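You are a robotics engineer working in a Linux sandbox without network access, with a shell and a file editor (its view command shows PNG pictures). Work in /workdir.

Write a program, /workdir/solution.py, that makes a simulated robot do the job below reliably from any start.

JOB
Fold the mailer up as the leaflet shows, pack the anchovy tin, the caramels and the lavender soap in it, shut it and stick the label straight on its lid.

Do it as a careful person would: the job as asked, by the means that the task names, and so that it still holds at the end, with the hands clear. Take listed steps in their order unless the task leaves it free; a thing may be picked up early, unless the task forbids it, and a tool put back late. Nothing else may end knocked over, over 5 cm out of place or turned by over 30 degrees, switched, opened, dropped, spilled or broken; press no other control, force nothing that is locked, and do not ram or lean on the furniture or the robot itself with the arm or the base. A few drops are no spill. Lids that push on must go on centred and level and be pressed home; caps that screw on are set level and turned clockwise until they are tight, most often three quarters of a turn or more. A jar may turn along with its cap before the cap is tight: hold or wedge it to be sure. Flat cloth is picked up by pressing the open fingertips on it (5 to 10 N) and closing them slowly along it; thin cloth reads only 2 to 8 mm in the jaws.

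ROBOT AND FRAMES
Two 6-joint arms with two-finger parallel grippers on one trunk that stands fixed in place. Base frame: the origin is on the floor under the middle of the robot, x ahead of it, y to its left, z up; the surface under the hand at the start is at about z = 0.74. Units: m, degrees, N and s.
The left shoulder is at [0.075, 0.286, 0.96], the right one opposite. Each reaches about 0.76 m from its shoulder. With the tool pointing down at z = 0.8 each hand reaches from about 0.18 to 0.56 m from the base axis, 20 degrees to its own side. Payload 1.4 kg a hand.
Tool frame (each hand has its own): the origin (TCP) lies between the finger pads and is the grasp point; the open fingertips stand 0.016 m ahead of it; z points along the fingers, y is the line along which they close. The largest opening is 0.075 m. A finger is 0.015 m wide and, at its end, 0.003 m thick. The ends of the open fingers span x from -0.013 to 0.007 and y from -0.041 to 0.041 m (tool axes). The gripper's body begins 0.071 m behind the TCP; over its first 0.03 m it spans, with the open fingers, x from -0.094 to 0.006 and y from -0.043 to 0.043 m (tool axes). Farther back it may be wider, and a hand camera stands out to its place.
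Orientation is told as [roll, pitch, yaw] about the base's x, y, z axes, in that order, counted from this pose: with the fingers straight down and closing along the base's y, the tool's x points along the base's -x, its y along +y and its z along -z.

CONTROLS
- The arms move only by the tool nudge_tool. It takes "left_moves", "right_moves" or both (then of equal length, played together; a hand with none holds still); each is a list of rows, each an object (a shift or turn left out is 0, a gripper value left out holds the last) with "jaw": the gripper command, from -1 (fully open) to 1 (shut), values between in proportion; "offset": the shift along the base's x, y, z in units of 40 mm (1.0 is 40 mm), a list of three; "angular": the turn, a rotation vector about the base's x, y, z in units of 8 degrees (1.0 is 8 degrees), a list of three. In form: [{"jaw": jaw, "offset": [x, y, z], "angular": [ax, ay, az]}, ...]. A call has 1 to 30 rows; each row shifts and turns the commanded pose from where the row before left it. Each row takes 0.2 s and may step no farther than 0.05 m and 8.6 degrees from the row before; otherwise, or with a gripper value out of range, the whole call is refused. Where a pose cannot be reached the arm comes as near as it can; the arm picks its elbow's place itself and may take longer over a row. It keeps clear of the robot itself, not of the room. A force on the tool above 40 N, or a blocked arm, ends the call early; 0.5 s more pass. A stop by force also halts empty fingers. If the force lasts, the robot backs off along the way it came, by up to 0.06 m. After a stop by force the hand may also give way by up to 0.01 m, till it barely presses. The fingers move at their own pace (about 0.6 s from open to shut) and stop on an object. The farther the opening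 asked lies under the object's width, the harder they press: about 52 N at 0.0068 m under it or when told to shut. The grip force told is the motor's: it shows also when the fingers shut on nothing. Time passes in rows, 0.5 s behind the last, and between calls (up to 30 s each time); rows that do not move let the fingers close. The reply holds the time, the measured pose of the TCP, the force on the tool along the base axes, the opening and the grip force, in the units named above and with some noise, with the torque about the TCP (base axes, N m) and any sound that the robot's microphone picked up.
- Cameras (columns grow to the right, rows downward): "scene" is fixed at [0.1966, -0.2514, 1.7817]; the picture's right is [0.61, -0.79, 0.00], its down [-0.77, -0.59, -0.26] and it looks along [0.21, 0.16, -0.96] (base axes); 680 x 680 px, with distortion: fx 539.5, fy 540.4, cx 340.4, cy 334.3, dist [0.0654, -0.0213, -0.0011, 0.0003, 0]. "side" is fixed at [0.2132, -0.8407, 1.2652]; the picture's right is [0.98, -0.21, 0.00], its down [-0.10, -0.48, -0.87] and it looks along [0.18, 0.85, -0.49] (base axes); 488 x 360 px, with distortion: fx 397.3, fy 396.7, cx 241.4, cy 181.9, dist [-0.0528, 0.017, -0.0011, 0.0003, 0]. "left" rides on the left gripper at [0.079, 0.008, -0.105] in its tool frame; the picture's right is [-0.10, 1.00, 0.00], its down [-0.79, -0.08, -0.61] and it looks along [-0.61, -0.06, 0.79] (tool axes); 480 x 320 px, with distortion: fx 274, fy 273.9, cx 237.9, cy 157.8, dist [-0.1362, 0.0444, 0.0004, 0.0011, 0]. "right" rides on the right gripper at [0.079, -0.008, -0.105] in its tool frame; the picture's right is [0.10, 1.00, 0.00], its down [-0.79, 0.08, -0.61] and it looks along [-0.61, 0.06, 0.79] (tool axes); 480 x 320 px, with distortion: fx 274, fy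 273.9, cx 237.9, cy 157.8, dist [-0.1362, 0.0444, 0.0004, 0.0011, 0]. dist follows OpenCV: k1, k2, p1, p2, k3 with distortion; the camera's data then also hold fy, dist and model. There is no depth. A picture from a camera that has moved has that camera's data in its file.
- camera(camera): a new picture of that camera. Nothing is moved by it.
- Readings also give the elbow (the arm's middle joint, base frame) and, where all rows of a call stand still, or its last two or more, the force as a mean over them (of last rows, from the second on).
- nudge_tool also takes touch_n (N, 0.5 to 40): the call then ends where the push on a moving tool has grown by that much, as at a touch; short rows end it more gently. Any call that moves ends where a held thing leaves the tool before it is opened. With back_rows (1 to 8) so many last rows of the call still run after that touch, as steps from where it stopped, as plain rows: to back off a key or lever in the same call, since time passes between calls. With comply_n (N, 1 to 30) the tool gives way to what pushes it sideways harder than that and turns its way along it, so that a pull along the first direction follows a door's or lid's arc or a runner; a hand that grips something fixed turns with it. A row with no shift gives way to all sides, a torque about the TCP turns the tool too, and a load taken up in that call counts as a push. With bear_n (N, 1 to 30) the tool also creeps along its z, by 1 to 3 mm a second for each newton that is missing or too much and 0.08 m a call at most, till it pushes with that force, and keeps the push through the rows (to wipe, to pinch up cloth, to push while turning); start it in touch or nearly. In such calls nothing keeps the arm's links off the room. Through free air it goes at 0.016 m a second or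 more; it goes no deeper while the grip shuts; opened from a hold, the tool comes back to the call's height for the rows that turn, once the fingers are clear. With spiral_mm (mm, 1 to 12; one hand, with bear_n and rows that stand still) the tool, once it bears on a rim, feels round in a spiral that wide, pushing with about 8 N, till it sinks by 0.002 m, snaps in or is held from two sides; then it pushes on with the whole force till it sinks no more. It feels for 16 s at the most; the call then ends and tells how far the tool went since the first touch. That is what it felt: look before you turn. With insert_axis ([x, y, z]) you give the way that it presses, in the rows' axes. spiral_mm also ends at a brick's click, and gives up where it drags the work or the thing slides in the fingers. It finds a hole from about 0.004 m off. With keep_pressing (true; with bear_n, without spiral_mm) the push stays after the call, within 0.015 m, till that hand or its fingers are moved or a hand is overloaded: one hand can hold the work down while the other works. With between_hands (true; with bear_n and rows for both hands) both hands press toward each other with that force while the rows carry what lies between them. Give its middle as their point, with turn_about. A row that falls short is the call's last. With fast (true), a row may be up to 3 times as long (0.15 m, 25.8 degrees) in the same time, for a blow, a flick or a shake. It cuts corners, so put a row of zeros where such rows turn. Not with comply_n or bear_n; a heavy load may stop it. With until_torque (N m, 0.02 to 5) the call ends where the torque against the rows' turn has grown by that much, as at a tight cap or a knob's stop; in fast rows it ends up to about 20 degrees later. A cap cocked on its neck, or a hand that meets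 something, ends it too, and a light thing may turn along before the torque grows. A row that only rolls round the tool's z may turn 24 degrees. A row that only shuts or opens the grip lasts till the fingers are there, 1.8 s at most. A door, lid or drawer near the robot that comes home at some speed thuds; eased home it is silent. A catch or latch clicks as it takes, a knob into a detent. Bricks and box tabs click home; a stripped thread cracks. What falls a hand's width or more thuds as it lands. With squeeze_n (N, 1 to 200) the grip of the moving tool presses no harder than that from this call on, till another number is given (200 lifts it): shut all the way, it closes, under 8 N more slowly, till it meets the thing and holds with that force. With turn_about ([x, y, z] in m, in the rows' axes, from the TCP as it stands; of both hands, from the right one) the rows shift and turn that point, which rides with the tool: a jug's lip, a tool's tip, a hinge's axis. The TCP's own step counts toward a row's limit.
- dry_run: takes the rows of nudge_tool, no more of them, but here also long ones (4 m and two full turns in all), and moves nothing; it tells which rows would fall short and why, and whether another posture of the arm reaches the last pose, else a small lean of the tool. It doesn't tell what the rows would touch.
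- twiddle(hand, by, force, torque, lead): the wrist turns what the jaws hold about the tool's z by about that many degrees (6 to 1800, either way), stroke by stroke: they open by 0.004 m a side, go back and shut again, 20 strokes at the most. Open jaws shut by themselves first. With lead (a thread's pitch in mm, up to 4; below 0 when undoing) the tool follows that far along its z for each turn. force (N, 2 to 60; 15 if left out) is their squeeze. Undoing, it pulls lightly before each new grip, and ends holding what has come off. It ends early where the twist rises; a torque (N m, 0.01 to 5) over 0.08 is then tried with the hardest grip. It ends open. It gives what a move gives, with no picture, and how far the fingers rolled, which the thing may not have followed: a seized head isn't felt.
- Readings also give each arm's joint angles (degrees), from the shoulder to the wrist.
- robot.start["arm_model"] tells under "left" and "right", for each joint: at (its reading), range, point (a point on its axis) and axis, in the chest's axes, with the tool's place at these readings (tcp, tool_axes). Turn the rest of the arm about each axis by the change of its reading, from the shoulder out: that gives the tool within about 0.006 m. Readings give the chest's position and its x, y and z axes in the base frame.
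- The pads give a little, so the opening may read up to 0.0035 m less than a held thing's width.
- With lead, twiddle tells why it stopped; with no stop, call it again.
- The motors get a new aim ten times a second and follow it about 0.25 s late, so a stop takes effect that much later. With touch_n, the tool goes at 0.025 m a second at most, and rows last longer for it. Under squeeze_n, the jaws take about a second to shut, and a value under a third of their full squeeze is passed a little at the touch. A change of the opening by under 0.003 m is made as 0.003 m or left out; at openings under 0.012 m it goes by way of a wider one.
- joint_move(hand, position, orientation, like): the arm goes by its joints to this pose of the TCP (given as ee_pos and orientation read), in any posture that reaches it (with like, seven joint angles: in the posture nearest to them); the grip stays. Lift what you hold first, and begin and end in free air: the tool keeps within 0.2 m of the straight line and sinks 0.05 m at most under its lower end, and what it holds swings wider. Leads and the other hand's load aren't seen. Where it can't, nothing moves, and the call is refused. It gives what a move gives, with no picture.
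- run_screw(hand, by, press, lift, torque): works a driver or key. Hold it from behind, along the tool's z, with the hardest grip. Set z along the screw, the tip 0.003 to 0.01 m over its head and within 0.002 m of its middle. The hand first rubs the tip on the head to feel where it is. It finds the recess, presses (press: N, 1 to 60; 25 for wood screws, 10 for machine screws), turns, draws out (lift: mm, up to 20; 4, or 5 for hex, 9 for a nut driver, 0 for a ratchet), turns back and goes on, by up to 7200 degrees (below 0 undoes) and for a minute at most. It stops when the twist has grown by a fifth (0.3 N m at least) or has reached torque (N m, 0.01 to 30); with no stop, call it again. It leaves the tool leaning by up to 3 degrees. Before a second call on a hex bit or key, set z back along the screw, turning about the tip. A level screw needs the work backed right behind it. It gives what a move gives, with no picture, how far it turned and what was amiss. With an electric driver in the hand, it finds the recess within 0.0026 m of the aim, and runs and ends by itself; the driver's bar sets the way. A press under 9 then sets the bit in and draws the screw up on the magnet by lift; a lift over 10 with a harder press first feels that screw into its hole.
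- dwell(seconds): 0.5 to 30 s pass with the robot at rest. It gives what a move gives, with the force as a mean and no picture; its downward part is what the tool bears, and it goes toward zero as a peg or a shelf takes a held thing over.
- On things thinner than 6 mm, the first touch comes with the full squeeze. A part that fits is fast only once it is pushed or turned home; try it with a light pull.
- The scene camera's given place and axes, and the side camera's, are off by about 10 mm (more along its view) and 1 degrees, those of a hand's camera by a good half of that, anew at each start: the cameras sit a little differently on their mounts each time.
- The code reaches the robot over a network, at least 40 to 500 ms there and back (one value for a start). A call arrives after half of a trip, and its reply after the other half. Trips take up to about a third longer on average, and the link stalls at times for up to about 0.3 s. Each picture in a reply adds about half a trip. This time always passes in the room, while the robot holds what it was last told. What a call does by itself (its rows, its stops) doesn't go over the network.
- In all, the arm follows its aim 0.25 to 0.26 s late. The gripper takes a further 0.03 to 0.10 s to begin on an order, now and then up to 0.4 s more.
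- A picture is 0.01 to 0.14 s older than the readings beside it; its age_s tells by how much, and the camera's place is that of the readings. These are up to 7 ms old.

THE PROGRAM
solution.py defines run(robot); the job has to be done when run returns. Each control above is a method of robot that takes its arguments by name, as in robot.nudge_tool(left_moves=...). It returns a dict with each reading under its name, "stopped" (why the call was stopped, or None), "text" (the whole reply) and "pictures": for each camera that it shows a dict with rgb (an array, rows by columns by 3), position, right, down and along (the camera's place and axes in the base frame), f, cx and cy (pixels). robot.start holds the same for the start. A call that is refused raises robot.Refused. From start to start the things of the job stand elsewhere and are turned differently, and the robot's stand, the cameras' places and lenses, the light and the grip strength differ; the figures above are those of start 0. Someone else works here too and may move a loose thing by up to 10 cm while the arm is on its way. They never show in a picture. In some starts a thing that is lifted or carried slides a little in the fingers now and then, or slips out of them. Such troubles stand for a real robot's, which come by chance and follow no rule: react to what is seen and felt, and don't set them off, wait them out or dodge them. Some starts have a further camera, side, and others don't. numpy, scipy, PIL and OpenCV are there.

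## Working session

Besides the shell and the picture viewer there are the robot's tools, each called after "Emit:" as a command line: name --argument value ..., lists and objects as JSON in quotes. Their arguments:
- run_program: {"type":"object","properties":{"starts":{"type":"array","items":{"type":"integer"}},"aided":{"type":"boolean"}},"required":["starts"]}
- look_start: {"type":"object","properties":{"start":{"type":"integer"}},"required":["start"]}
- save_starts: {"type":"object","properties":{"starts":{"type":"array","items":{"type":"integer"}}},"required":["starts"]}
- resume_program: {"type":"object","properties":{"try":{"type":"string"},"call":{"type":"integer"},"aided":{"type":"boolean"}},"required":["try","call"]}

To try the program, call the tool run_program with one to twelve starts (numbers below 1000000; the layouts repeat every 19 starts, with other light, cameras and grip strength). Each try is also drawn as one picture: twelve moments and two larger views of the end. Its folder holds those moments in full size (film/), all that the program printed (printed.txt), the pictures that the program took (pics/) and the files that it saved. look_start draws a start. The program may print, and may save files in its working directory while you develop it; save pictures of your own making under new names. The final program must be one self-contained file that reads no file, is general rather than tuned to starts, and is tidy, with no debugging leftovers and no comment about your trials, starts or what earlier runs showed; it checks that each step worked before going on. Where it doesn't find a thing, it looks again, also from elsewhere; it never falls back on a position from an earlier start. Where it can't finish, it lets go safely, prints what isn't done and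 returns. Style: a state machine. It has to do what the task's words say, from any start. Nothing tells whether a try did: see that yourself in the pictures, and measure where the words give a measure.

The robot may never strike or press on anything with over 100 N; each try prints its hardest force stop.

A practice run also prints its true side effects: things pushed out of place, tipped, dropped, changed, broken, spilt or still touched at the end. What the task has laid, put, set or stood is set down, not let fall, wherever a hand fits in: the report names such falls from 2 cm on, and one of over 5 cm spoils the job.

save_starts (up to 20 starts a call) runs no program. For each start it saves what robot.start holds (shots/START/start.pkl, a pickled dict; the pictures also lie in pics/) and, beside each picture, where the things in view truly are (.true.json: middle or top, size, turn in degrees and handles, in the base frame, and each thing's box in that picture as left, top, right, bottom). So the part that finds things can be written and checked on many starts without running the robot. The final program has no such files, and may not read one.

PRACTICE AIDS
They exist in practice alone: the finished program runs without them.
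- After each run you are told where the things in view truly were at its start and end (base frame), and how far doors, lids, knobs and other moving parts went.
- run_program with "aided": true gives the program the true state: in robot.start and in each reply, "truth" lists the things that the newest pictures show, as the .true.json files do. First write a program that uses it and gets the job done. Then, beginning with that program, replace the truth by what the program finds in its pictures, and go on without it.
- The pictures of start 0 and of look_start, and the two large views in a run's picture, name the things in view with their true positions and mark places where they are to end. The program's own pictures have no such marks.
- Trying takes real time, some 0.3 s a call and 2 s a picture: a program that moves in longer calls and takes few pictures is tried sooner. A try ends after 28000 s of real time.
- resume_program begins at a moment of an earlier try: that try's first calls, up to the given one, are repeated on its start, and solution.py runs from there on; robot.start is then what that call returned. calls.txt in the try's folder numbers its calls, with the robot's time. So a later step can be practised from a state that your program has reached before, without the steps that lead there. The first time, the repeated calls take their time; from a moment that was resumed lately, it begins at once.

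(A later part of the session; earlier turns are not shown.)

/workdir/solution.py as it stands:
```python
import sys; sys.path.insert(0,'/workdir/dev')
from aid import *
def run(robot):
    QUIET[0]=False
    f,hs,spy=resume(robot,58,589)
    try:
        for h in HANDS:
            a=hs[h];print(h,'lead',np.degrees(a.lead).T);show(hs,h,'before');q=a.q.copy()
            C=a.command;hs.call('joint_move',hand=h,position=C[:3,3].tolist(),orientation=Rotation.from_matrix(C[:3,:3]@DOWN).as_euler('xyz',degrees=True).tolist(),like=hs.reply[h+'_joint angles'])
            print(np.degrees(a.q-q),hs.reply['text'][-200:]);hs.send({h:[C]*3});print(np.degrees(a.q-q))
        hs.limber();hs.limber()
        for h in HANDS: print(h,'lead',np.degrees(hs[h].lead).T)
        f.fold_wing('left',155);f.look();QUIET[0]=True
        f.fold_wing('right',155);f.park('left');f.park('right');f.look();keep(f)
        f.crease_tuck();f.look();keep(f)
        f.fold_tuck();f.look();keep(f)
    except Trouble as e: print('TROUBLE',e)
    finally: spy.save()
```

```bash
cd /workdir; head -52 runs/060_start5/printed.txt | cut -c1-170
```

```text
left lead [[-0.  -0.8  0.1  0.3  0.1 -0. ]
 [ 0.3  1.5  0.8  1.   0.7  0.9]]
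[589] before l tip [325.7 252.1 862. ] miss [ 4.2 -2.1 -2. ] felt [ 0.3 -0.4 -1.1] | BW=89? FW=89? LBE=89? LFE=90? LIW=86 LOW=90 LWT=93 RBE=90? RFE=90? RIW=87? ROW=90 RWT
[-0.1 -0.   0.   0.   0.  -0.1] t_joint angles: [8.2, 10.6, 0.0, 116.9, 48.8, 91.3, 10.3]
right_elbow: [0.1281, -0.29, 1.219]
chest position: [-0.0001, -0.0001, 0.9599]
chest axes: [[1.0, 0.0, 0.0], [0.0, 1.0, 0.0], [0.0, 0.0, 1.0]]
[-0.1 -0.   0.   0.   0.  -0.1]
right lead [[-0.5  1.5 -2.5  2.7 -1.3 -1.4]
 [ 0.9  1.1  2.3  0.9  1.3  1.2]]
[591] before r tip [ 329.4 -253.6  861.2] miss [ 1.   3.8 -1.2] felt [-0.8  0.3  1.2] | BW=89? FW=89? LBE=89? LFE=90? LIW=86 LOW=90 LWT=93 RBE=90? RFE=90? RIW=87? ROW=90 
[ 0.   1.7 -3.6  1.5 -0.1 -0.1] joint angles: [8.3, 12.3, 0.0, 113.3, 50.3, 91.2, 10.2]
right_elbow: [0.135, -0.2889, 1.2182]
chest position: [-0.0001, -0.0001, 0.9599]
chest axes: [[1.0, 0.0, 0.0], [0.0, 1.0, 0.0], [0.0, 0.0, 1.0]]
[ 0.1  1.8 -3.7  2.2 -0.1 -0.1]
left lead [[-0.1  0.  -0.4  0.4 -0.1 -0.1]
 [ 0.4  1.1  1.1  0.9  0.9  0.9]]
right lead [[-0.  -0.2 -2.   0.2 -0.2 -0. ]
 [ 0.5  1.1  2.8  0.6  0.8  0.8]]
[607] home r [-17.6 -91.8  64. ] miss [ 2.6 -0.2  3. ] felt [-0.1 -1.1 -6.4] | BW=89 FW=89 LBE=89 LFE=90 LIW=86 LOW=90 LWT=93 RBE=90 RFE=90 RIW=87 ROW=90 RWT=92 | 380 -12
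[608] home r [-17.4 -92.3  63. ] miss [2.4 0.3 4. ] felt [ -0.4  -1.1 -11.7] |  | 
[609] home r [-17.5 -92.7  62.2] miss [2.5 0.7 4.8] felt [ -0.4  -1.2 -16.8] | RWT=93 | 
[615] swing 11 force 2.0 l [ 49.1 127.8 117.3] miss [3.6 1.7 0.7] felt [-0.9 -0.2 -0.5] | BW=91 LLW=9 L=5 | 379 -11 741 y-7 t0
[616] swing 21 force 1.6 l [ 43.6 127.7 116.7] miss [-1.6  0.9 -0.5] felt [-1.6 -0.5 -0.7] | LLW=13 L=7 | 
[617] swing 30 force 1.7 l [ 40.8 127.6 116.2] miss [-4.5 -1.  -0.8] felt [-1.6 -1.8 -1.7] | LLW=16 L=8 | 
[618] swing 40 force 2.2 l [ 33.2 124.5 115.4] miss [-2.1 -1.  -0.4] felt [-1.7 -2.1 -1.1] | LLW=27 | 
[619] swing 49 force 2.4 l [ 29.4 119.6 115.8] miss [-3.  -0.2 -0.9] felt [-1.8 -2.2 -0.8] | LLW=35 | 
[620] swing 59 force 2.6 l [ 26.3 114.7 116.1] miss [-3.6 -0.3 -0.8] felt [-1.5 -2.9 -1.3] | LLW=44 | 
[621] swing 69 force 2.8 l [ 23.9 108.9 117. ] miss [-4.2 -0.2 -1.3] felt [-1.6 -3.4 -1.6] | LLW=53 | 
[622] swing 78 force 3.0 l [ 21.4 101.6 119.4] miss [-3.5  0.7 -2.9] felt [-0.6 -3.9 -2.1] | LLW=68 L=6 | 
[623] swing 88 force 3.0 l [ 16.8  92.4 120.5] miss [ 0.4  3.1 -3.1] felt [ 0.7 -3.1 -1.2] | LLW=88 | 
[624] swing 97 force 2.7 l [ 17.8  86.7 121.6] miss [-0.4  1.8 -3.4] felt [ 0.6 -3.1 -1.7] | LLW=96 | 
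[625] swing 107 force 2.5 l [ 21.  80. 123.] miss [-2.2  1.5 -4.1] felt [ 1.2 -2.9 -1.4] | LLW=106 | 
[626] swing 117 force 2.3 l [ 25.3  73.5 124.2] miss [-4.   1.1 -4.6] felt [ 1.3 -2.8 -1.6] | LLW=117 | 
[627] swing 126 force 2.0 l [ 29.6  68.5 124.9] miss [-4.5 -0.3 -4.8] felt [ 1.5 -2.5 -0.8] | LLW=126 | 
[628] swing 136 force 1.8 l [ 33.5  63.5 123.9] miss [-3.7 -1.3 -3.4] felt [ 1.6 -2.2 -0.7] | LLW=133 L=-3 | 
[629] swing 145 force 1.6 l [ 39.4  60.7 123.6] miss [-3.9 -3.8 -2.9] felt [ 2.4 -3.  -1.1] | LLW=141 L=-4 | 
[630] swing 155 force 1.6 l [ 44.9  54.1 124.4] miss [-2.9 -1.5 -3.9] felt [ 2.9 -2.4 -1.1] | LLW=152 L=-6 | 
[633] held l [ 46.8  52.9 126.3] miss [-4.8 -0.3 -5.8] felt [ 1.8 -1.5 -0.8] | FW=90 LLW=154 | 
[634] eased l [ 19.9  95.  113.7] miss [-2.7 -0.4  3.8] felt [-1.3  0.7  0.9] | BW=89 LLW=92 | 
[639] see  | BW=89 FW=90 LBE=89 LFE=90 LIW=86 LLW=92 LOW=90 LWT=93 RBE=90 RFE=90 RIW=87 ROW=90 RWT=92 | 
[645] home l [-15.1  92.4  63.2] miss [ 0.1 -0.4  3.8] felt [-0.4  0.4 -6.5] |  | 
[646] home l [-15.2  92.6  62. ] miss [ 0.2 -0.6  5. ] felt [ -0.5   0.5 -11.6] |  | 
[647] home l [-15.4  92.8  60.7] miss [ 0.4 -0.8  6.3] felt [ -0.7   0.7 -16.7] | LWT=94 | 
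[672] held r [ 46.8 -52.7 121.5] miss [-2.9  0.1 -0.5] felt [-1.  -1.6  2.5] | BW=91 L=-5 RLW=154 | 
[682] see  | BW=89 FW=90 LBE=89 LFE=90 LIW=86 LLW=92 LOW=90 LWT=93 RBE=90 RFE=90 RIW=87 RLW=66 ROW=90 RWT=92 | 
--- snapshot at call 682
[691] pinched 0.0024 r [ 66.6  17.1 191.8] miss [-1.6 -2.1 -1.5] felt [-0.1 -0.2  0.3] |  | 
[692] bent r [ 43.5  14.2 189.6] miss [13.8  0.8 -0.2] felt [ 3.5  1.1 -5.3] | BW=90 L=6 TF=15 | 378 -12 741 y-6 t0
[693] bent r [ 41.6  15.5 184.7] miss [ 9.  -0.5  1.5] felt [ 3.2  0.8 -3.1] | L=5 TF=44 | 379 -12 742 y-6 t0
[694] bent r [ 40.9  17.3 175.4] miss [ 4.7 -2.3  6.2] felt [ 1.2 -0.4 -2.3] | TF=72 | 380 -12 741 y-6 t0
```

```bash
cd /workdir; wc -l src/*.py dev/*.py solution.py; cat src/a_motion.py
```

```text
   388 src/a_motion.py
    51 src/b_mailer.py
   128 src/c_room.py
   437 src/d_fold.py
    56 src/e_pack.py
    91 src/f_lid.py
    38 dev/aid.py
    13 dev/an1.py
    17 dev/an2.py
    22 dev/an3.py
    36 dev/an4.py
    22 dev/an5.py
    15 dev/an6.py
    14 dev/an7.py
    23 dev/cal5.py
    63 dev/check.py
    53 dev/coll.py
    10 dev/coll2.py
     7 dev/crop.py
    50 dev/devrun.py
    55 dev/dry.py
    13 dev/exp_walls.py
    53 dev/kin.py
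    26 dev/lay.py
    24 dev/lib_dev.py
    17 dev/mont.py
    34 dev/o_back.py
    25 dev/o_ear.py
    19 dev/o_hold.py
    14 dev/o_tuck.py
    18 dev/o_wing.py
    14 dev/opt.py
    17 dev/ov.py
    48 dev/rig.py
    11 dev/t1.py
    28 dev/t10.py
    12 dev/t11.py
    21 dev/t12.py
    20 dev/t13.py
    18 dev/t14.py
    25 dev/t15.py
     6 dev/t16.py
     6 dev/t17.py
     6 dev/t18.py
    23 dev/t2.py
    16 dev/t3.py
    21 dev/t4.py
     6 dev/t5.py
     8 dev/t6.py
     9 dev/t7.py
    18 dev/t8.py
    25 dev/t9.py
    83 dev/vis0.py
    18 solution.py
  2291 total
import re

import numpy as np
import cv2
from scipy.optimize import least_squares
from scipy.spatial.transform import Rotation

HANDS = ("left", "right")
SIDE = {"left": 1.0, "right": -1.0}
OTHER = {"left": "right", "right": "left"}
TABLE = 0.74
OPEN, SHUT = -1.0, 1.0


class Trouble(Exception):
    """A step that could not be done."""


# ---------------------------------------------------------------- geometry

def unit(v):
    v = np.asarray(v, float)
    return v / np.linalg.norm(v)


def turn(v):
    """Rotation matrix of a rotation vector."""
    return cv2.Rodrigues(np.asarray(v, float))[0]


def rx(degrees):
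    return turn([np.radians(degrees), 0, 0])


def ry(degrees):
    return turn([0, np.radians(degrees), 0])


def rz(degrees):
    return turn([0, 0, np.radians(degrees)])


def frame(p=(0, 0, 0), R=np.eye(3)):
    T = np.eye(4)
    T[:3, :3] = R
    T[:3, 3] = p
    return T


def inverse(T):
    return frame(-T[:3, :3].T @ T[:3, 3], T[:3, :3].T)


def place(T, points):
    return np.asarray(points, float) @ T[:3, :3].T + T[:3, 3]


def gap(A, B):
    """Shift and rotation vector that lead from pose B to pose A."""
    R = A[:3, :3] @ B[:3, :3].T
    axis = np.array([R[2, 1] - R[1, 2], R[0, 2] - R[2, 0], R[1, 0] - R[0, 1]]) / 2
    sine = np.sqrt(axis @ axis)
    angle = np.arctan2(sine, (np.trace(R) - 1) / 2)
    if angle > 3.0:
        return np.r_[A[:3, 3] - B[:3, 3], Rotation.from_matrix(R).as_rotvec()]
    return np.r_[A[:3, 3] - B[:3, 3], axis * (angle / sine if sine > 1e-9 else 1.0)]


def moved(T, step):
    return frame(T[:3, 3] + step[:3], turn(step[3:]) @ T[:3, :3])


def shifted(T, shift):
    return frame(T[:3, 3] + shift, T[:3, :3])


def wrap(degrees, period=360.0):
    return (degrees + period / 2) % period - period / 2


def heading(T):
    return np.degrees(np.arctan2(T[1, 0], T[0, 0]))


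def on_table(x, y, yaw):
    return frame([x, y, TABLE], rz(yaw))


DOWN = np.diag([-1.0, 1.0, -1.0])
TIP = np.array([0.001, 0.0, 0.016])


def aim(yaw=0.0, ahead=0.0, leftward=0.0):
    """Tool axes: fingers down, turned by yaw, then swung so that they point ahead and to the left."""
    return turn(np.radians([leftward, -ahead, 0])) @ rz(yaw) @ DOWN


def tip_at(point, R, tip=TIP):
    """The tool pose that puts a point of the tool, by default its tip, on a point."""
    return frame(np.asarray(point, float) - R @ tip, R)


def attitude(R):
    """The angles of aim that give these tool axes."""
    axis = np.cross([0, 0, -1.0], R[:, 2])
    sine = np.linalg.norm(axis)
    swing = axis * (np.arctan2(sine, -R[2, 2]) / sine if sine > 1e-9 else 1.0)
    return np.array([heading(turn(-swing) @ R @ DOWN), -np.degrees(swing[1]), np.degrees(swing[0])])


def line(A, B, step=0.03, swing=5.0):
    """Poses from A to B with the tip on a straight line; the wrist never turns round the back."""
    a, b = place(A, TIP), place(B, TIP)
    first, change = attitude(A[:3, :3]), attitude(B[:3, :3]) - attitude(A[:3, :3])
    n = int(max(1, np.ceil(np.linalg.norm(b - a) / step), np.ceil(np.linalg.norm(change * [0.7, 1, 1]) / swing)))
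    return [tip_at(a + (b - a) * k / n, aim(*(first + change * k / n))) for k in range(1, n + 1)]


# ---------------------------------------------------------------- arms

JOINTS = [0, 1, 3, 4, 5, 6]
FRICTION = np.radians([0.35, 1.35, 1.15, 0.85, 0.8, 0.85])
SAG = np.radians([0.0, 0.0, 0.3, -0.1, 0.0, 0.0])
STIFFNESS = np.array([80.0, 80, 80, 10, 10, 10])
WRIST_SAG = np.radians([0, 0, 0, 1.0, 1.5, 0])
# Errors of an arm: joint zeros, gear ratios, give under weight, backlash, foot, camera mount.
ERROR_SIZES = np.r_[[0.03] * 6, [0.012] * 6, [0, 0.002, 0.003, 0.01, 0.01, 0], [0.002] * 6,
                    [0.003] * 3, [0.006] * 3, [0.005] * 3, [0.01] * 3] + 1e-9


class Arm:
    """Kinematics of one arm, its calibration, and the state of its command."""

    contact = TIP

    def __init__(self, name, start):
        model, chest = start["arm_model"][name], np.array(start["chest position"])
        self.name = name
        self.zero = np.radians(model["at"])[JOINTS]
        self.limits = np.radians(model["range"])[JOINTS]
        self.points = np.array(model["point"])[JOINTS] + chest
        self.axes = np.array([unit(model["axis"][j]) for j in JOINTS])
        self.tool = frame(model["tcp"] + chest, Rotation.from_matrix(np.transpose(model["tool_axes"])).as_matrix())
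        self.middle = np.radians([30, 35, 85, 55, 90, 0])
        self.errors = np.zeros(len(ERROR_SIZES))
        self.lead = np.c_[-SAG, FRICTION]
        self.doubt = np.tile(np.eye(2) * np.radians(0.4) ** 2, (6, 1, 1))
        self.read(start)
        self.restart()

    def chain(self, q):
        R, t = np.eye(3), np.zeros(3)
        points, axes = np.empty((6, 3)), np.empty((6, 3))
        for j in range(6):
            points[j], axes[j] = R @ self.points[j] + t, R @ self.axes[j]
            R = R @ turn(self.axes[j] * (q[j] - self.zero[j]))
            t = points[j] - R @ self.points[j]
        return frame(t, R) @ self.tool, points, axes

    def jacobian(self, q):
        T, points, axes = self.chain(q)
        r = T[:3, 3] - points
        return T, np.vstack([(axes[:, [1, 2, 0]] * r[:, [2, 0, 1]] - axes[:, [2, 0, 1]] * r[:, [1, 2, 0]]).T, axes.T])

    def weight(self, q):
        """Rough torque of the arm's weight about each joint."""
        T, points, axes = self.chain(q)
        centres = np.vstack([points[0], (points[1:5] + points[2:6]) / 2, place(T, [-0.035, 0, -0.11])])
        masses = 9.81 * np.array([0, 1.4, 1.0, 0.45, 0.4, 0.7])
        moments = np.cumsum((centres * masses[:, None])[::-1], 0)[::-1] - points * np.cumsum(masses[::-1])[::-1, None]
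        return axes[:, 1] * moments[:, 0] - axes[:, 0] * moments[:, 1]

    def joint_errors(self, errors, q, weight, play):
        return errors[:6] + errors[6:12] * (q - self.middle) + errors[12:18] * weight + errors[18:24] * play

    def true_pose(self, errors, q, weight, play):
        foot = frame(errors[24:27], turn(errors[27:30]))
        return foot @ self.chain(q + self.joint_errors(errors, q, weight, play))[0]

    def solve(self, T, q):
        """Joint readings, near q, at which the tool truly has the pose T; None if there are none."""
        e = self.errors
        T = inverse(frame(e[24:27], turn(e[27:30]))) @ T
        scale = np.array([1, 1, 1, 0.2, 0.2, 0.2])
        q = q + self.joint_errors(e, q, self.weight(q), 0)
        for _ in range(30):
            now, J = self.jacobian(q)
            miss, J = gap(T, now) * scale, J * scale[:, None]
            if miss @ miss < 1e-9:
                return q - self.joint_errors(e, q - e[:6], self.weight(q), 0)
            dq = np.linalg.solve(J.T @ J + 1e-6 * np.eye(6), J.T @ miss)
            q = q + dq * min(1.0, 0.4 / np.abs(dq).max())
        return None

    def room(self, q):
        """Degrees left to the nearest joint limit, or to the stretched elbow."""
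        if q is None:
            return -90.0
        return np.degrees(min((q - self.limits[:, 0]).min(), (self.limits[:, 1] - q).min(), q[2] - np.radians(28)))

    def read(self, reply):
        R = Rotation.from_euler("xyz", reply[self.name + "_orientation"], degrees=True).as_matrix() @ DOWN
        self.read_pose = frame(reply[self.name + "_ee_pos"], R)
        q = np.radians(reply[self.name + "_joint angles"])[JOINTS]
        T, J = self.jacobian(q)
        trust = np.array([10, 10, 10, 1, 1, 1.0])
        J = J * trust[:, None]
        self.q = q + np.linalg.solve(J.T @ J + np.eye(6), J.T @ (gap(self.read_pose, T) * trust))
        self.opening = reply[self.name + "_opening"]
        self.force = np.array(reply[self.name + "_ft_force"])

    @property
    def pose(self):
        return self.true_pose(self.errors, self.q, self.weight(self.q), self.play)

    @property
    def tip(self):
        return place(self.pose, TIP)

    def restart(self):
        """Take the command to stand where the arm is."""
        self.command, self.goal_q = self.read_pose.copy(), self.q.copy()
        self.play, self.push, self.before = np.zeros(6), np.zeros(3), self.q.copy()
        self.goal = self.pose

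    def wanted(self):
        return self.goal_q - self.errors[18:24] * self.play

    def order(self):
        """The command that leads the joints by their friction, their sag and the push that is asked."""
        q = self.wanted()
        lead = self.lead[:, 0] + self.play * self.lead[:, 1] - WRIST_SAG * self.weight(q)
        q = q + lead + self.levers(q).T @ self.push / STIFFNESS
        return self.chain(np.clip(q, self.limits[:, 0] + 0.04, self.limits[:, 1] - 0.04))[0]

    def levers(self, q):
        T, points, axes = self.chain(q)
        return np.cross(axes, place(T, self.contact) - points).T

    def felt(self):
        """The force with which the tip pushes, from how far the joints are held back."""
        levers = self.levers(self.q)
        torque = (self.wanted() - self.q) * STIFFNESS + levers.T @ self.push
        trust = 1 / (FRICTION * STIFFNESS)
        return np.linalg.lstsq(levers.T * trust[:, None], torque * trust, rcond=None)[0]

    def plan(self, path, push=None):
        """The commands for a path of true poses; push is one force to ramp to, or one for each pose."""
        push = np.zeros(3) if push is None else np.asarray(push, float)
        pushes = push if push.ndim == 2 else np.linspace(self.push, push, len(path) + 1)[1:]
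        joints, q = [], self.goal_q
        for T in path:
            q = self.solve(T, q)
            if self.room(q) < 1.5:
                raise Trouble(f"the {self.name} hand can't reach {np.round(T[:3, 3], 3)}")
            joints.append(q)
        commands = []
        for T, q, self.push in zip(path, joints, pushes):
            self.play = np.clip(self.play + (q - self.goal_q) / np.radians(0.15), -1, 1)
            self.goal, self.goal_q = T, q
            commands.append(self.order())
        return commands

    def learn(self):
        """After a move in free air: refine by how much each joint has to be led."""
        miss, went = self.wanted() - self.q, self.q - self.before
        drift = np.radians(0.04 + 0.15 * min(1.0, np.abs(went).max() / 0.3)) ** 2
        for j in range(6):
            self.doubt[j] += np.eye(2) * drift
            sliding = went[j] * self.play[j] > np.radians(0.15)
            if abs(self.play[j]) > 0.9 and (sliding or miss[j] * self.play[j] > 0) and abs(miss[j]) < 0.05:
                row = np.array([1.0, self.play[j]])
                gain = self.doubt[j] @ row / (row @ self.doubt[j] @ row + np.radians(0.13) ** 2)
                self.lead[j] += gain * miss[j]
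                self.doubt[j] -= np.outer(gain, row @ self.doubt[j])

    def correct(self):
        """The command that takes up what the joints still lack."""
        miss = self.wanted() - self.q
        self.play = np.where(np.abs(miss) > np.radians([0.1, 0.15, 0.15, 0.25, 0.25, 0.4]), np.sign(miss), self.play)
        return self.order()

    def miss(self):
        return gap(self.goal, self.pose)


class Hands:
    """Moves both arms along paths of true tool poses."""

    carrying = False

    def __init__(self, robot):
        self.robot = robot
        self.arms = {h: Arm(h, robot.start) for h in HANDS}
        self.reply = robot.start
        self.heard = ""

    def __getitem__(self, hand):
        return self.arms[hand]

    def call(self, tool, **arguments):
        reply = getattr(self.robot, tool)(**arguments)
        if "left_ee_pos" in reply:
            self.reply = reply
            self.heard += "".join(row for row in reply["text"].splitlines() if row.startswith("heard"))
            for arm in self.arms.values():
                arm.read(reply)
        return reply

    def send(self, commands, jaws=None, free=False, **options):
        """Play lists of commands, one for each hand that moves; free says that they end in free air.

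        Gives the reason of a stop. Card that springs from between the fingers is none: the move goes on.
        """
        count = max(len(c) for c in commands.values())
        commands = {h: c + c[-1:] * (count - len(c)) for h, c in commands.items()}
        jaws = {h: np.pad(np.atleast_1d(j), (0, count), "edge") for h, j in (jaws or {}).items() if j is not None}
        rows, sources = {h: [] for h in commands}, []
        for h in commands:
            self[h].before = self[h].q.copy()
        for k in range(count):
            steps = {h: gap(c[k], self[h].command) for h, c in commands.items()}
            parts = int(max(max(np.linalg.norm(s[:3]) / 0.048, np.linalg.norm(s[3:]) / 0.145) for s in steps.values())) + 1
            sources += [k] * parts
            for h, s in steps.items():
                row = {"offset": (s[:3] / parts / 0.04).tolist(), "angular": (np.degrees(s[3:]) / parts / 8).tolist()}
                rows[h] += [{**row, "jaw": float(jaws[h][k])} if h in jaws else row] * parts
                self[h].command = moved(self[h].command, s)
        for first in range(0, len(sources), 30):
            reply = self.call("nudge_tool", **{h + "_moves": r[first:first + 30] for h, r in rows.items()}, **options)
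            stop = reply["stopped"]
            if stop and "left the tool" in stop and not self.carrying:
                row = re.search(r"row (\d+)", stop)
                k = sources[min(first + (int(row[1]) if row else 30), len(sources)) - 1]
                rest = {h: commands[h][k:] if h in commands else [self[h].command] for h in HANDS}
                for arm in self.arms.values():
                    arm.command = arm.read_pose.copy()
                return self.send(rest, {h: j[k:] for h, j in jaws.items()}, **options)
            if stop or "out of reach" in reply["text"]:
                for h in HANDS if stop else rows:
                    self[h].restart()
                if not stop:
                    raise Trouble("an arm fell short of its path")
                return stop
        if free:
            for h in rows:
                self[h].learn()
        return None

    def follow(self, paths, jaws=None, rest=0, pushes=None, **options):
        commands = {h: self[h].plan(path, (pushes or {}).get(h)) for h, path in paths.items()}
        return self.send({h: c + c[-1:] * rest for h, c in commands.items()}, jaws, **options)

    def go(self, hand, *poses, step=0.03, jaw=None, rest=0, push=None, **options):
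        """Straight lines through the poses."""
        path = [self[hand].goal]
        for T in poses:
            path += line(path[-1], T, step)
        return self.follow({hand: path[1:]}, {hand: jaw}, rest, {hand: push}, **options)

    def press(self, hand, push, rows=3):
        """Stay, and push with this force."""
        return self.follow({hand: [self[hand].goal] * rows}, pushes={hand: push})

    def settle(self, hand, within=0.0012, tries=3):
        """In free air: correct the command till the tip is where it should be."""
        arm = self[hand]
        for _ in range(tries):
            miss = arm.miss()
            if np.linalg.norm(miss[:3]) < within and np.linalg.norm(miss[3:]) < 0.015:
                break
            self.send({hand: [arm.correct()] * 2}, free=True)

    def limber(self):
        """Rock all joints a little, to learn their friction."""
        middle = {h: self[h].goal_q.copy() for h in HANDS}
        for sign in (1, -1, 1, -1):
            paths = {}
            for h, arm in self.arms.items():
                end = middle[h] + sign * np.radians([2, 2, -2, 2, 2, 2])
                paths[h] = [arm.true_pose(arm.errors, q, arm.weight(q), 0) for q in np.linspace(arm.goal_q, end, 5)[1:]]
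            self.follow(paths, rest=1, free=True)

    def grip(self, hand, jaw, **options):
        return self.send({hand: [self[hand].command] * 2}, {hand: jaw}, **options)

    def picture(self, camera):
        return self.call("camera", camera=camera)["pictures"][camera]
```

```bash
cd /workdir; cat src/b_mailer.py src/c_room.py
```

```text
# ---------------------------------------------------------------- the mailer
# Its own frame: origin under the middle of the floor panel, x toward the lid, y to the left, z up.

CARD = 0.0028
UP = np.array([0.0, 0.0, 1.0])


def mirrored(half):
    return half + [(x, -y) for x, y in half[::-1]]


def cut_blank():
    """Each panel as (parent, point on its crease, direction away from the crease, outline on the flat blank)."""
    notch = [(-120.8 + 11 * np.cos(a), 11 * np.sin(a)) for a in np.radians([22, 56, 90])]
    tuck = [(236.8, 81.5), (274, 81.5), (286, 77), (292.8, 62)]
    ear = [(61, 95), (61, 148), (103.5, 148), (117.8, 122.5), (119, 95)]
    wing = [(124, 87.5), (128, 100), (136.8, 112), (173.5, 140), (210.5, 140), (229.5, 87.5)]
    panels = {
        "floor": (None, (0, 0), (1, 0), mirrored([(-59, 98.3), (59, 98.3)])),
        "front": ("floor", (-59, 0), (-1, 0), mirrored(notch + [(-120.8, 95), (-59, 95)])),
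        "back": ("floor", (59, 0), (1, 0), mirrored([(59, 95), (122.2, 95)])),
        "lid": ("back", (122.2, 0), (1, 0), mirrored([(122.2, 87.5), (236.8, 87.5)])),
        "tuck": ("lid", (236.8, 0), (1, 0), mirrored(tuck)),
    }
    for hand, s in SIDE.items():
        sided = {
            "front ear": ("front", 95, [(-x, y) for x, y in ear]),
            "back ear": ("back", 95, ear),
            "wing": ("lid", 87.5, wing),
            "outer": ("floor", 98.3, [(-59.8, 98.3), (-59.8, 161.3), (59.8, 161.3), (59.8, 98.3)]),
            "top": (hand + " outer", 161.3, [(-56, 161.3), (-56, 168.2), (56, 168.2), (56, 161.3)]),
            "inner": (hand + " top", 168.2, [(-56, 168.2), (-53, 227), (53, 227), (56, 168.2)]),
        }
        for name, (parent, crease, outline) in sided.items():
            panels[f"{hand} {name}"] = (parent, (0, s * crease), (0, s), [(x, s * y) for x, y in outline])
    return {name: (parent, np.r_[np.array(point) / 1000, CARD / 2], np.r_[out, 0.0], np.array(outline) / 1000)
            for name, (parent, point, out, outline) in panels.items()}


PANELS = cut_blank()


def folded(angles):
    """For each panel, the pose that takes points of the flat blank to their folded place."""
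    poses = {None: np.eye(4)}
    for name, (parent, point, out, _) in PANELS.items():
        R = turn(np.array([out[1], -out[0], 0]) * np.radians(angles.get(name, 0.0)))
        poses[name] = poses[parent] @ frame(point - R @ point, R)
    return poses


# ---------------------------------------------------------------- keeping clear

def arm_balls():
    """Balls that cover an arm: link, place, radius and which way the ball goes with the jaws."""
    balls = [(0, x, 0, 0.007, 0.05, 0) for x in (-0.2, -0.165, -0.125, -0.085, -0.045)]
    balls += [(0, -0.25, 0, -0.044, 0.066, 0), (1, -0.036, 0, 0.027, 0.047, 0), (1, 0.07, 0, -0.067, 0.031, 0),
              (1, 0.045, 0, -0.03, 0.035, 0), (1, 0.03, 0, -0.04, 0.03, 0), (1, 0.04, 0, -0.074, 0.033, 0),
              (2, 0, 0, -0.03, 0.03, 0), (3, -0.044, 0, -0.14, 0.031, 0), (3, -0.044, 0, -0.11, 0.031, 0),
              (3, 0.088, 0, -0.115, 0.025, 0), (3, 0.04, 0, -0.125, 0.012, 0)]
    pairs = [(1, 0, 0.012, 0, 0.033, 0), (3, -0.1, 0.034, -0.099, 0.013, 0), (3, -0.085, 0.035, -0.105, 0.016, 0),
             (3, -0.044, 0.04, -0.1, 0.014, 0)]
    pairs += [(3, x, y, -0.086, 0.015, 0) for x in (-0.08, -0.056, -0.032, -0.009) for y in (0.01, 0.029)]
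    for z, thick in ((-0.06, 0.024), (-0.045, 0.017), (-0.03, 0.011), (-0.018, 0.008), (-0.008, 0.006), (0.002, 0.0045), (0.01, 0.0035)):
        r = max(thick / 2, 0.003)
        back = np.interp(z, [-0.058, -0.03, 0.016], [-0.094, -0.047, -0.005]) + 1.3 * r
        count = int((0.007 - back) / max(1.5 * r, 0.008)) + 2
        pairs += [(3, x, thick - r, z, r, 1) for x in np.linspace(0.007 - r, min(back, 0.007 - r), count)]
    return np.array(balls + pairs + [(k, x, -y, z, r, -j) for k, x, y, z, r, j in pairs])


BALLS = arm_balls()
RADII = BALLS[:, 4]


def balls_at(arm, q, opening):
    T, points, axes = arm.chain(q)
    fore = points[3] - points[2]
    fore = turn(axes[3] * 0.24) @ unit(fore - axes[3] * (fore @ axes[3]))
    links = np.array([frame(points[3], np.c_[fore, axes[3], np.cross(fore, axes[3])]),
                      frame(points[3], np.c_[-axes[4], axes[3], np.cross(-axes[4], axes[3])]),
                      frame(points[5], np.c_[-axes[4], np.cross(axes[5], -axes[4]), axes[5]]), T])[BALLS[:, 0].astype(int)]
    local = BALLS[:, 1:4] + np.outer(BALLS[:, 5], [0, opening / 2, 0])
    return np.einsum("nij,nj->ni", links[:, :3, :3], local) + links[:, :3, 3]


def off_outline(points, outline):
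    """How far points lie outside an outline, seen from above."""
    sides = np.roll(outline, -1, 0) - outline
    v = points[:, None, :2] - outline
    along = np.clip((v * sides).sum(-1) / (sides * sides).sum(-1), 0, 1)
    distance = np.sqrt(((v - along[..., None] * sides) ** 2).sum(-1).min(1))
    crossed = ((v[..., 1] < 0) != (v[..., 1] < sides[:, 1])) & (v[..., 0] * abs(sides[:, 1]) < sides[:, 0] * abs(v[..., 1]) * np.sign(v[..., 1] * sides[:, 1]))
    return np.where(crossed.sum(1) % 2, 0.0, distance)


def rectangle(length, width):
    return np.array([(1, 1), (-1, 1), (-1, -1), (1, -1)]) * [length / 2, width / 2]


class Slab:
    """An outline with a thickness, standing on the x-y plane of a pose."""

    def __init__(self, pose, outline, thickness):
        self.pose, self.outline, self.thickness, self.back = pose, np.asarray(outline, float), thickness, inverse(pose)

    def distance(self, points):
        local = place(self.back, points)
        return np.hypot(off_outline(local, self.outline), np.maximum(0, abs(local[:, 2] - self.thickness / 2) - self.thickness / 2))


def off_robot(balls):
    """Room between balls and the robot's trunk and shoulders."""
    out = np.c_[balls[:, 0] - 0.16, np.maximum(balls[:, 2] - 0.865, 0.79 - balls[:, 2])]
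    trunk = np.linalg.norm(np.maximum(out, 0), axis=1) + np.minimum(out.max(1), 0)
    shoulder = np.linalg.norm(np.c_[balls[:, 0] - 0.065, abs(balls[:, 1]) - 0.3, np.maximum(balls[:, 2] - 0.96, 0)], axis=1) - 0.055
    return np.minimum(trunk, shoulder) - RADII


class Router:
    """Finds ways for one arm between slabs, the table, the robot and the other arm."""

    def __init__(self, hands, hand, slabs, opening, load=None):
        self.arm, self.slabs, self.opening, self.load = hands[hand], slabs, opening, load
        other = hands[OTHER[hand]]
        self.other = balls_at(other, other.goal_q, other.opening)

    def room(self, T, q):
        """The least room (m) that is left at a pose, with a degree of a joint counted as 3 mm; and the joints there."""
        q = self.arm.solve(T, q)
        room = (self.arm.room(q) - 2) * 0.003
        if room < 0:
            return room, q
        balls, radii = balls_at(self.arm, q, self.opening), RADII
        between = np.linalg.norm(balls[:, None] - self.other, axis=-1) - radii[:, None] - radii
        room = min(room, off_robot(balls).min() - 0.008, between.min() - 0.008, (balls[:, 2] - radii).min() - TABLE + 0.02)
        if self.load is not None:
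            balls, radii = np.vstack([balls, place(T, self.load)]), np.r_[radii, [0.009] * len(self.load)]
        return min([room] + [(slab.distance(balls) - radii).min() for slab in self.slabs]), q

    def along(self, poses, enough):
        """The least room on straight lines through the poses; the search ends where it is not enough."""
        least, q = 1.0, self.arm.goal_q
        for A, B in zip(poses, poses[1:]):
            for T in line(A, B, 0.025, 9.0):
                room, q = self.room(T, q)
                least = min(least, room)
                if least < enough:
                    return least
        return least

    def route(self, goal, margin=0.02):
        """Poses that lead to the goal."""
        start, s = self.arm.goal, SIDE[self.arm.name]
        last = self.room(goal, self.arm.middle)[0]
        if last < -0.01:
            raise Trouble(f"the {self.arm.name} hand has no room at {np.round(goal[:3, 3], 3)}")
        need = min(margin, self.room(start, self.arm.goal_q)[0] - 0.003, last - 0.003)
        ends = np.array([np.r_[place(T, TIP), attitude(T[:3, :3])] for T in (start, goal)])
        home = np.array([0.3, s * 0.28, TABLE + 0.13, 0, 12, 0])
        ways = [[], [np.r_[home[:3], ends[1, 3:]]], [np.r_[home[:3], ends[0, 3:]]], [home], list(ends + [0, 0, 0.05, 0, 0, 0])]
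        chance = np.random.default_rng(0)
        for k in range(150):
            count = 1 if k < 60 else 2
            middles = [ends[0] + (ends[1] - ends[0]) * (j + chance.uniform(0.1, 0.9)) / count for j in range(count)]
            ways.append([m + [-0.02, s * 0.04, 0.04, 0, 5, 0] + chance.normal(0, [0.05, 0.08, 0.04, 30, 12, 12]) for m in middles])
        best, most = None, -0.005
        for way in ways:
            poses = [tip_at(v[:3], aim(*v[3:])) for v in way] + [goal]
            room = self.along([start] + poses, most)
            if room > most:
                best, most = poses, room
            if most >= need:
                break
        if best is None:
            raise Trouble(f"the {self.arm.name} hand finds no way to {np.round(goal[:3, 3], 3)}")
        return best
```

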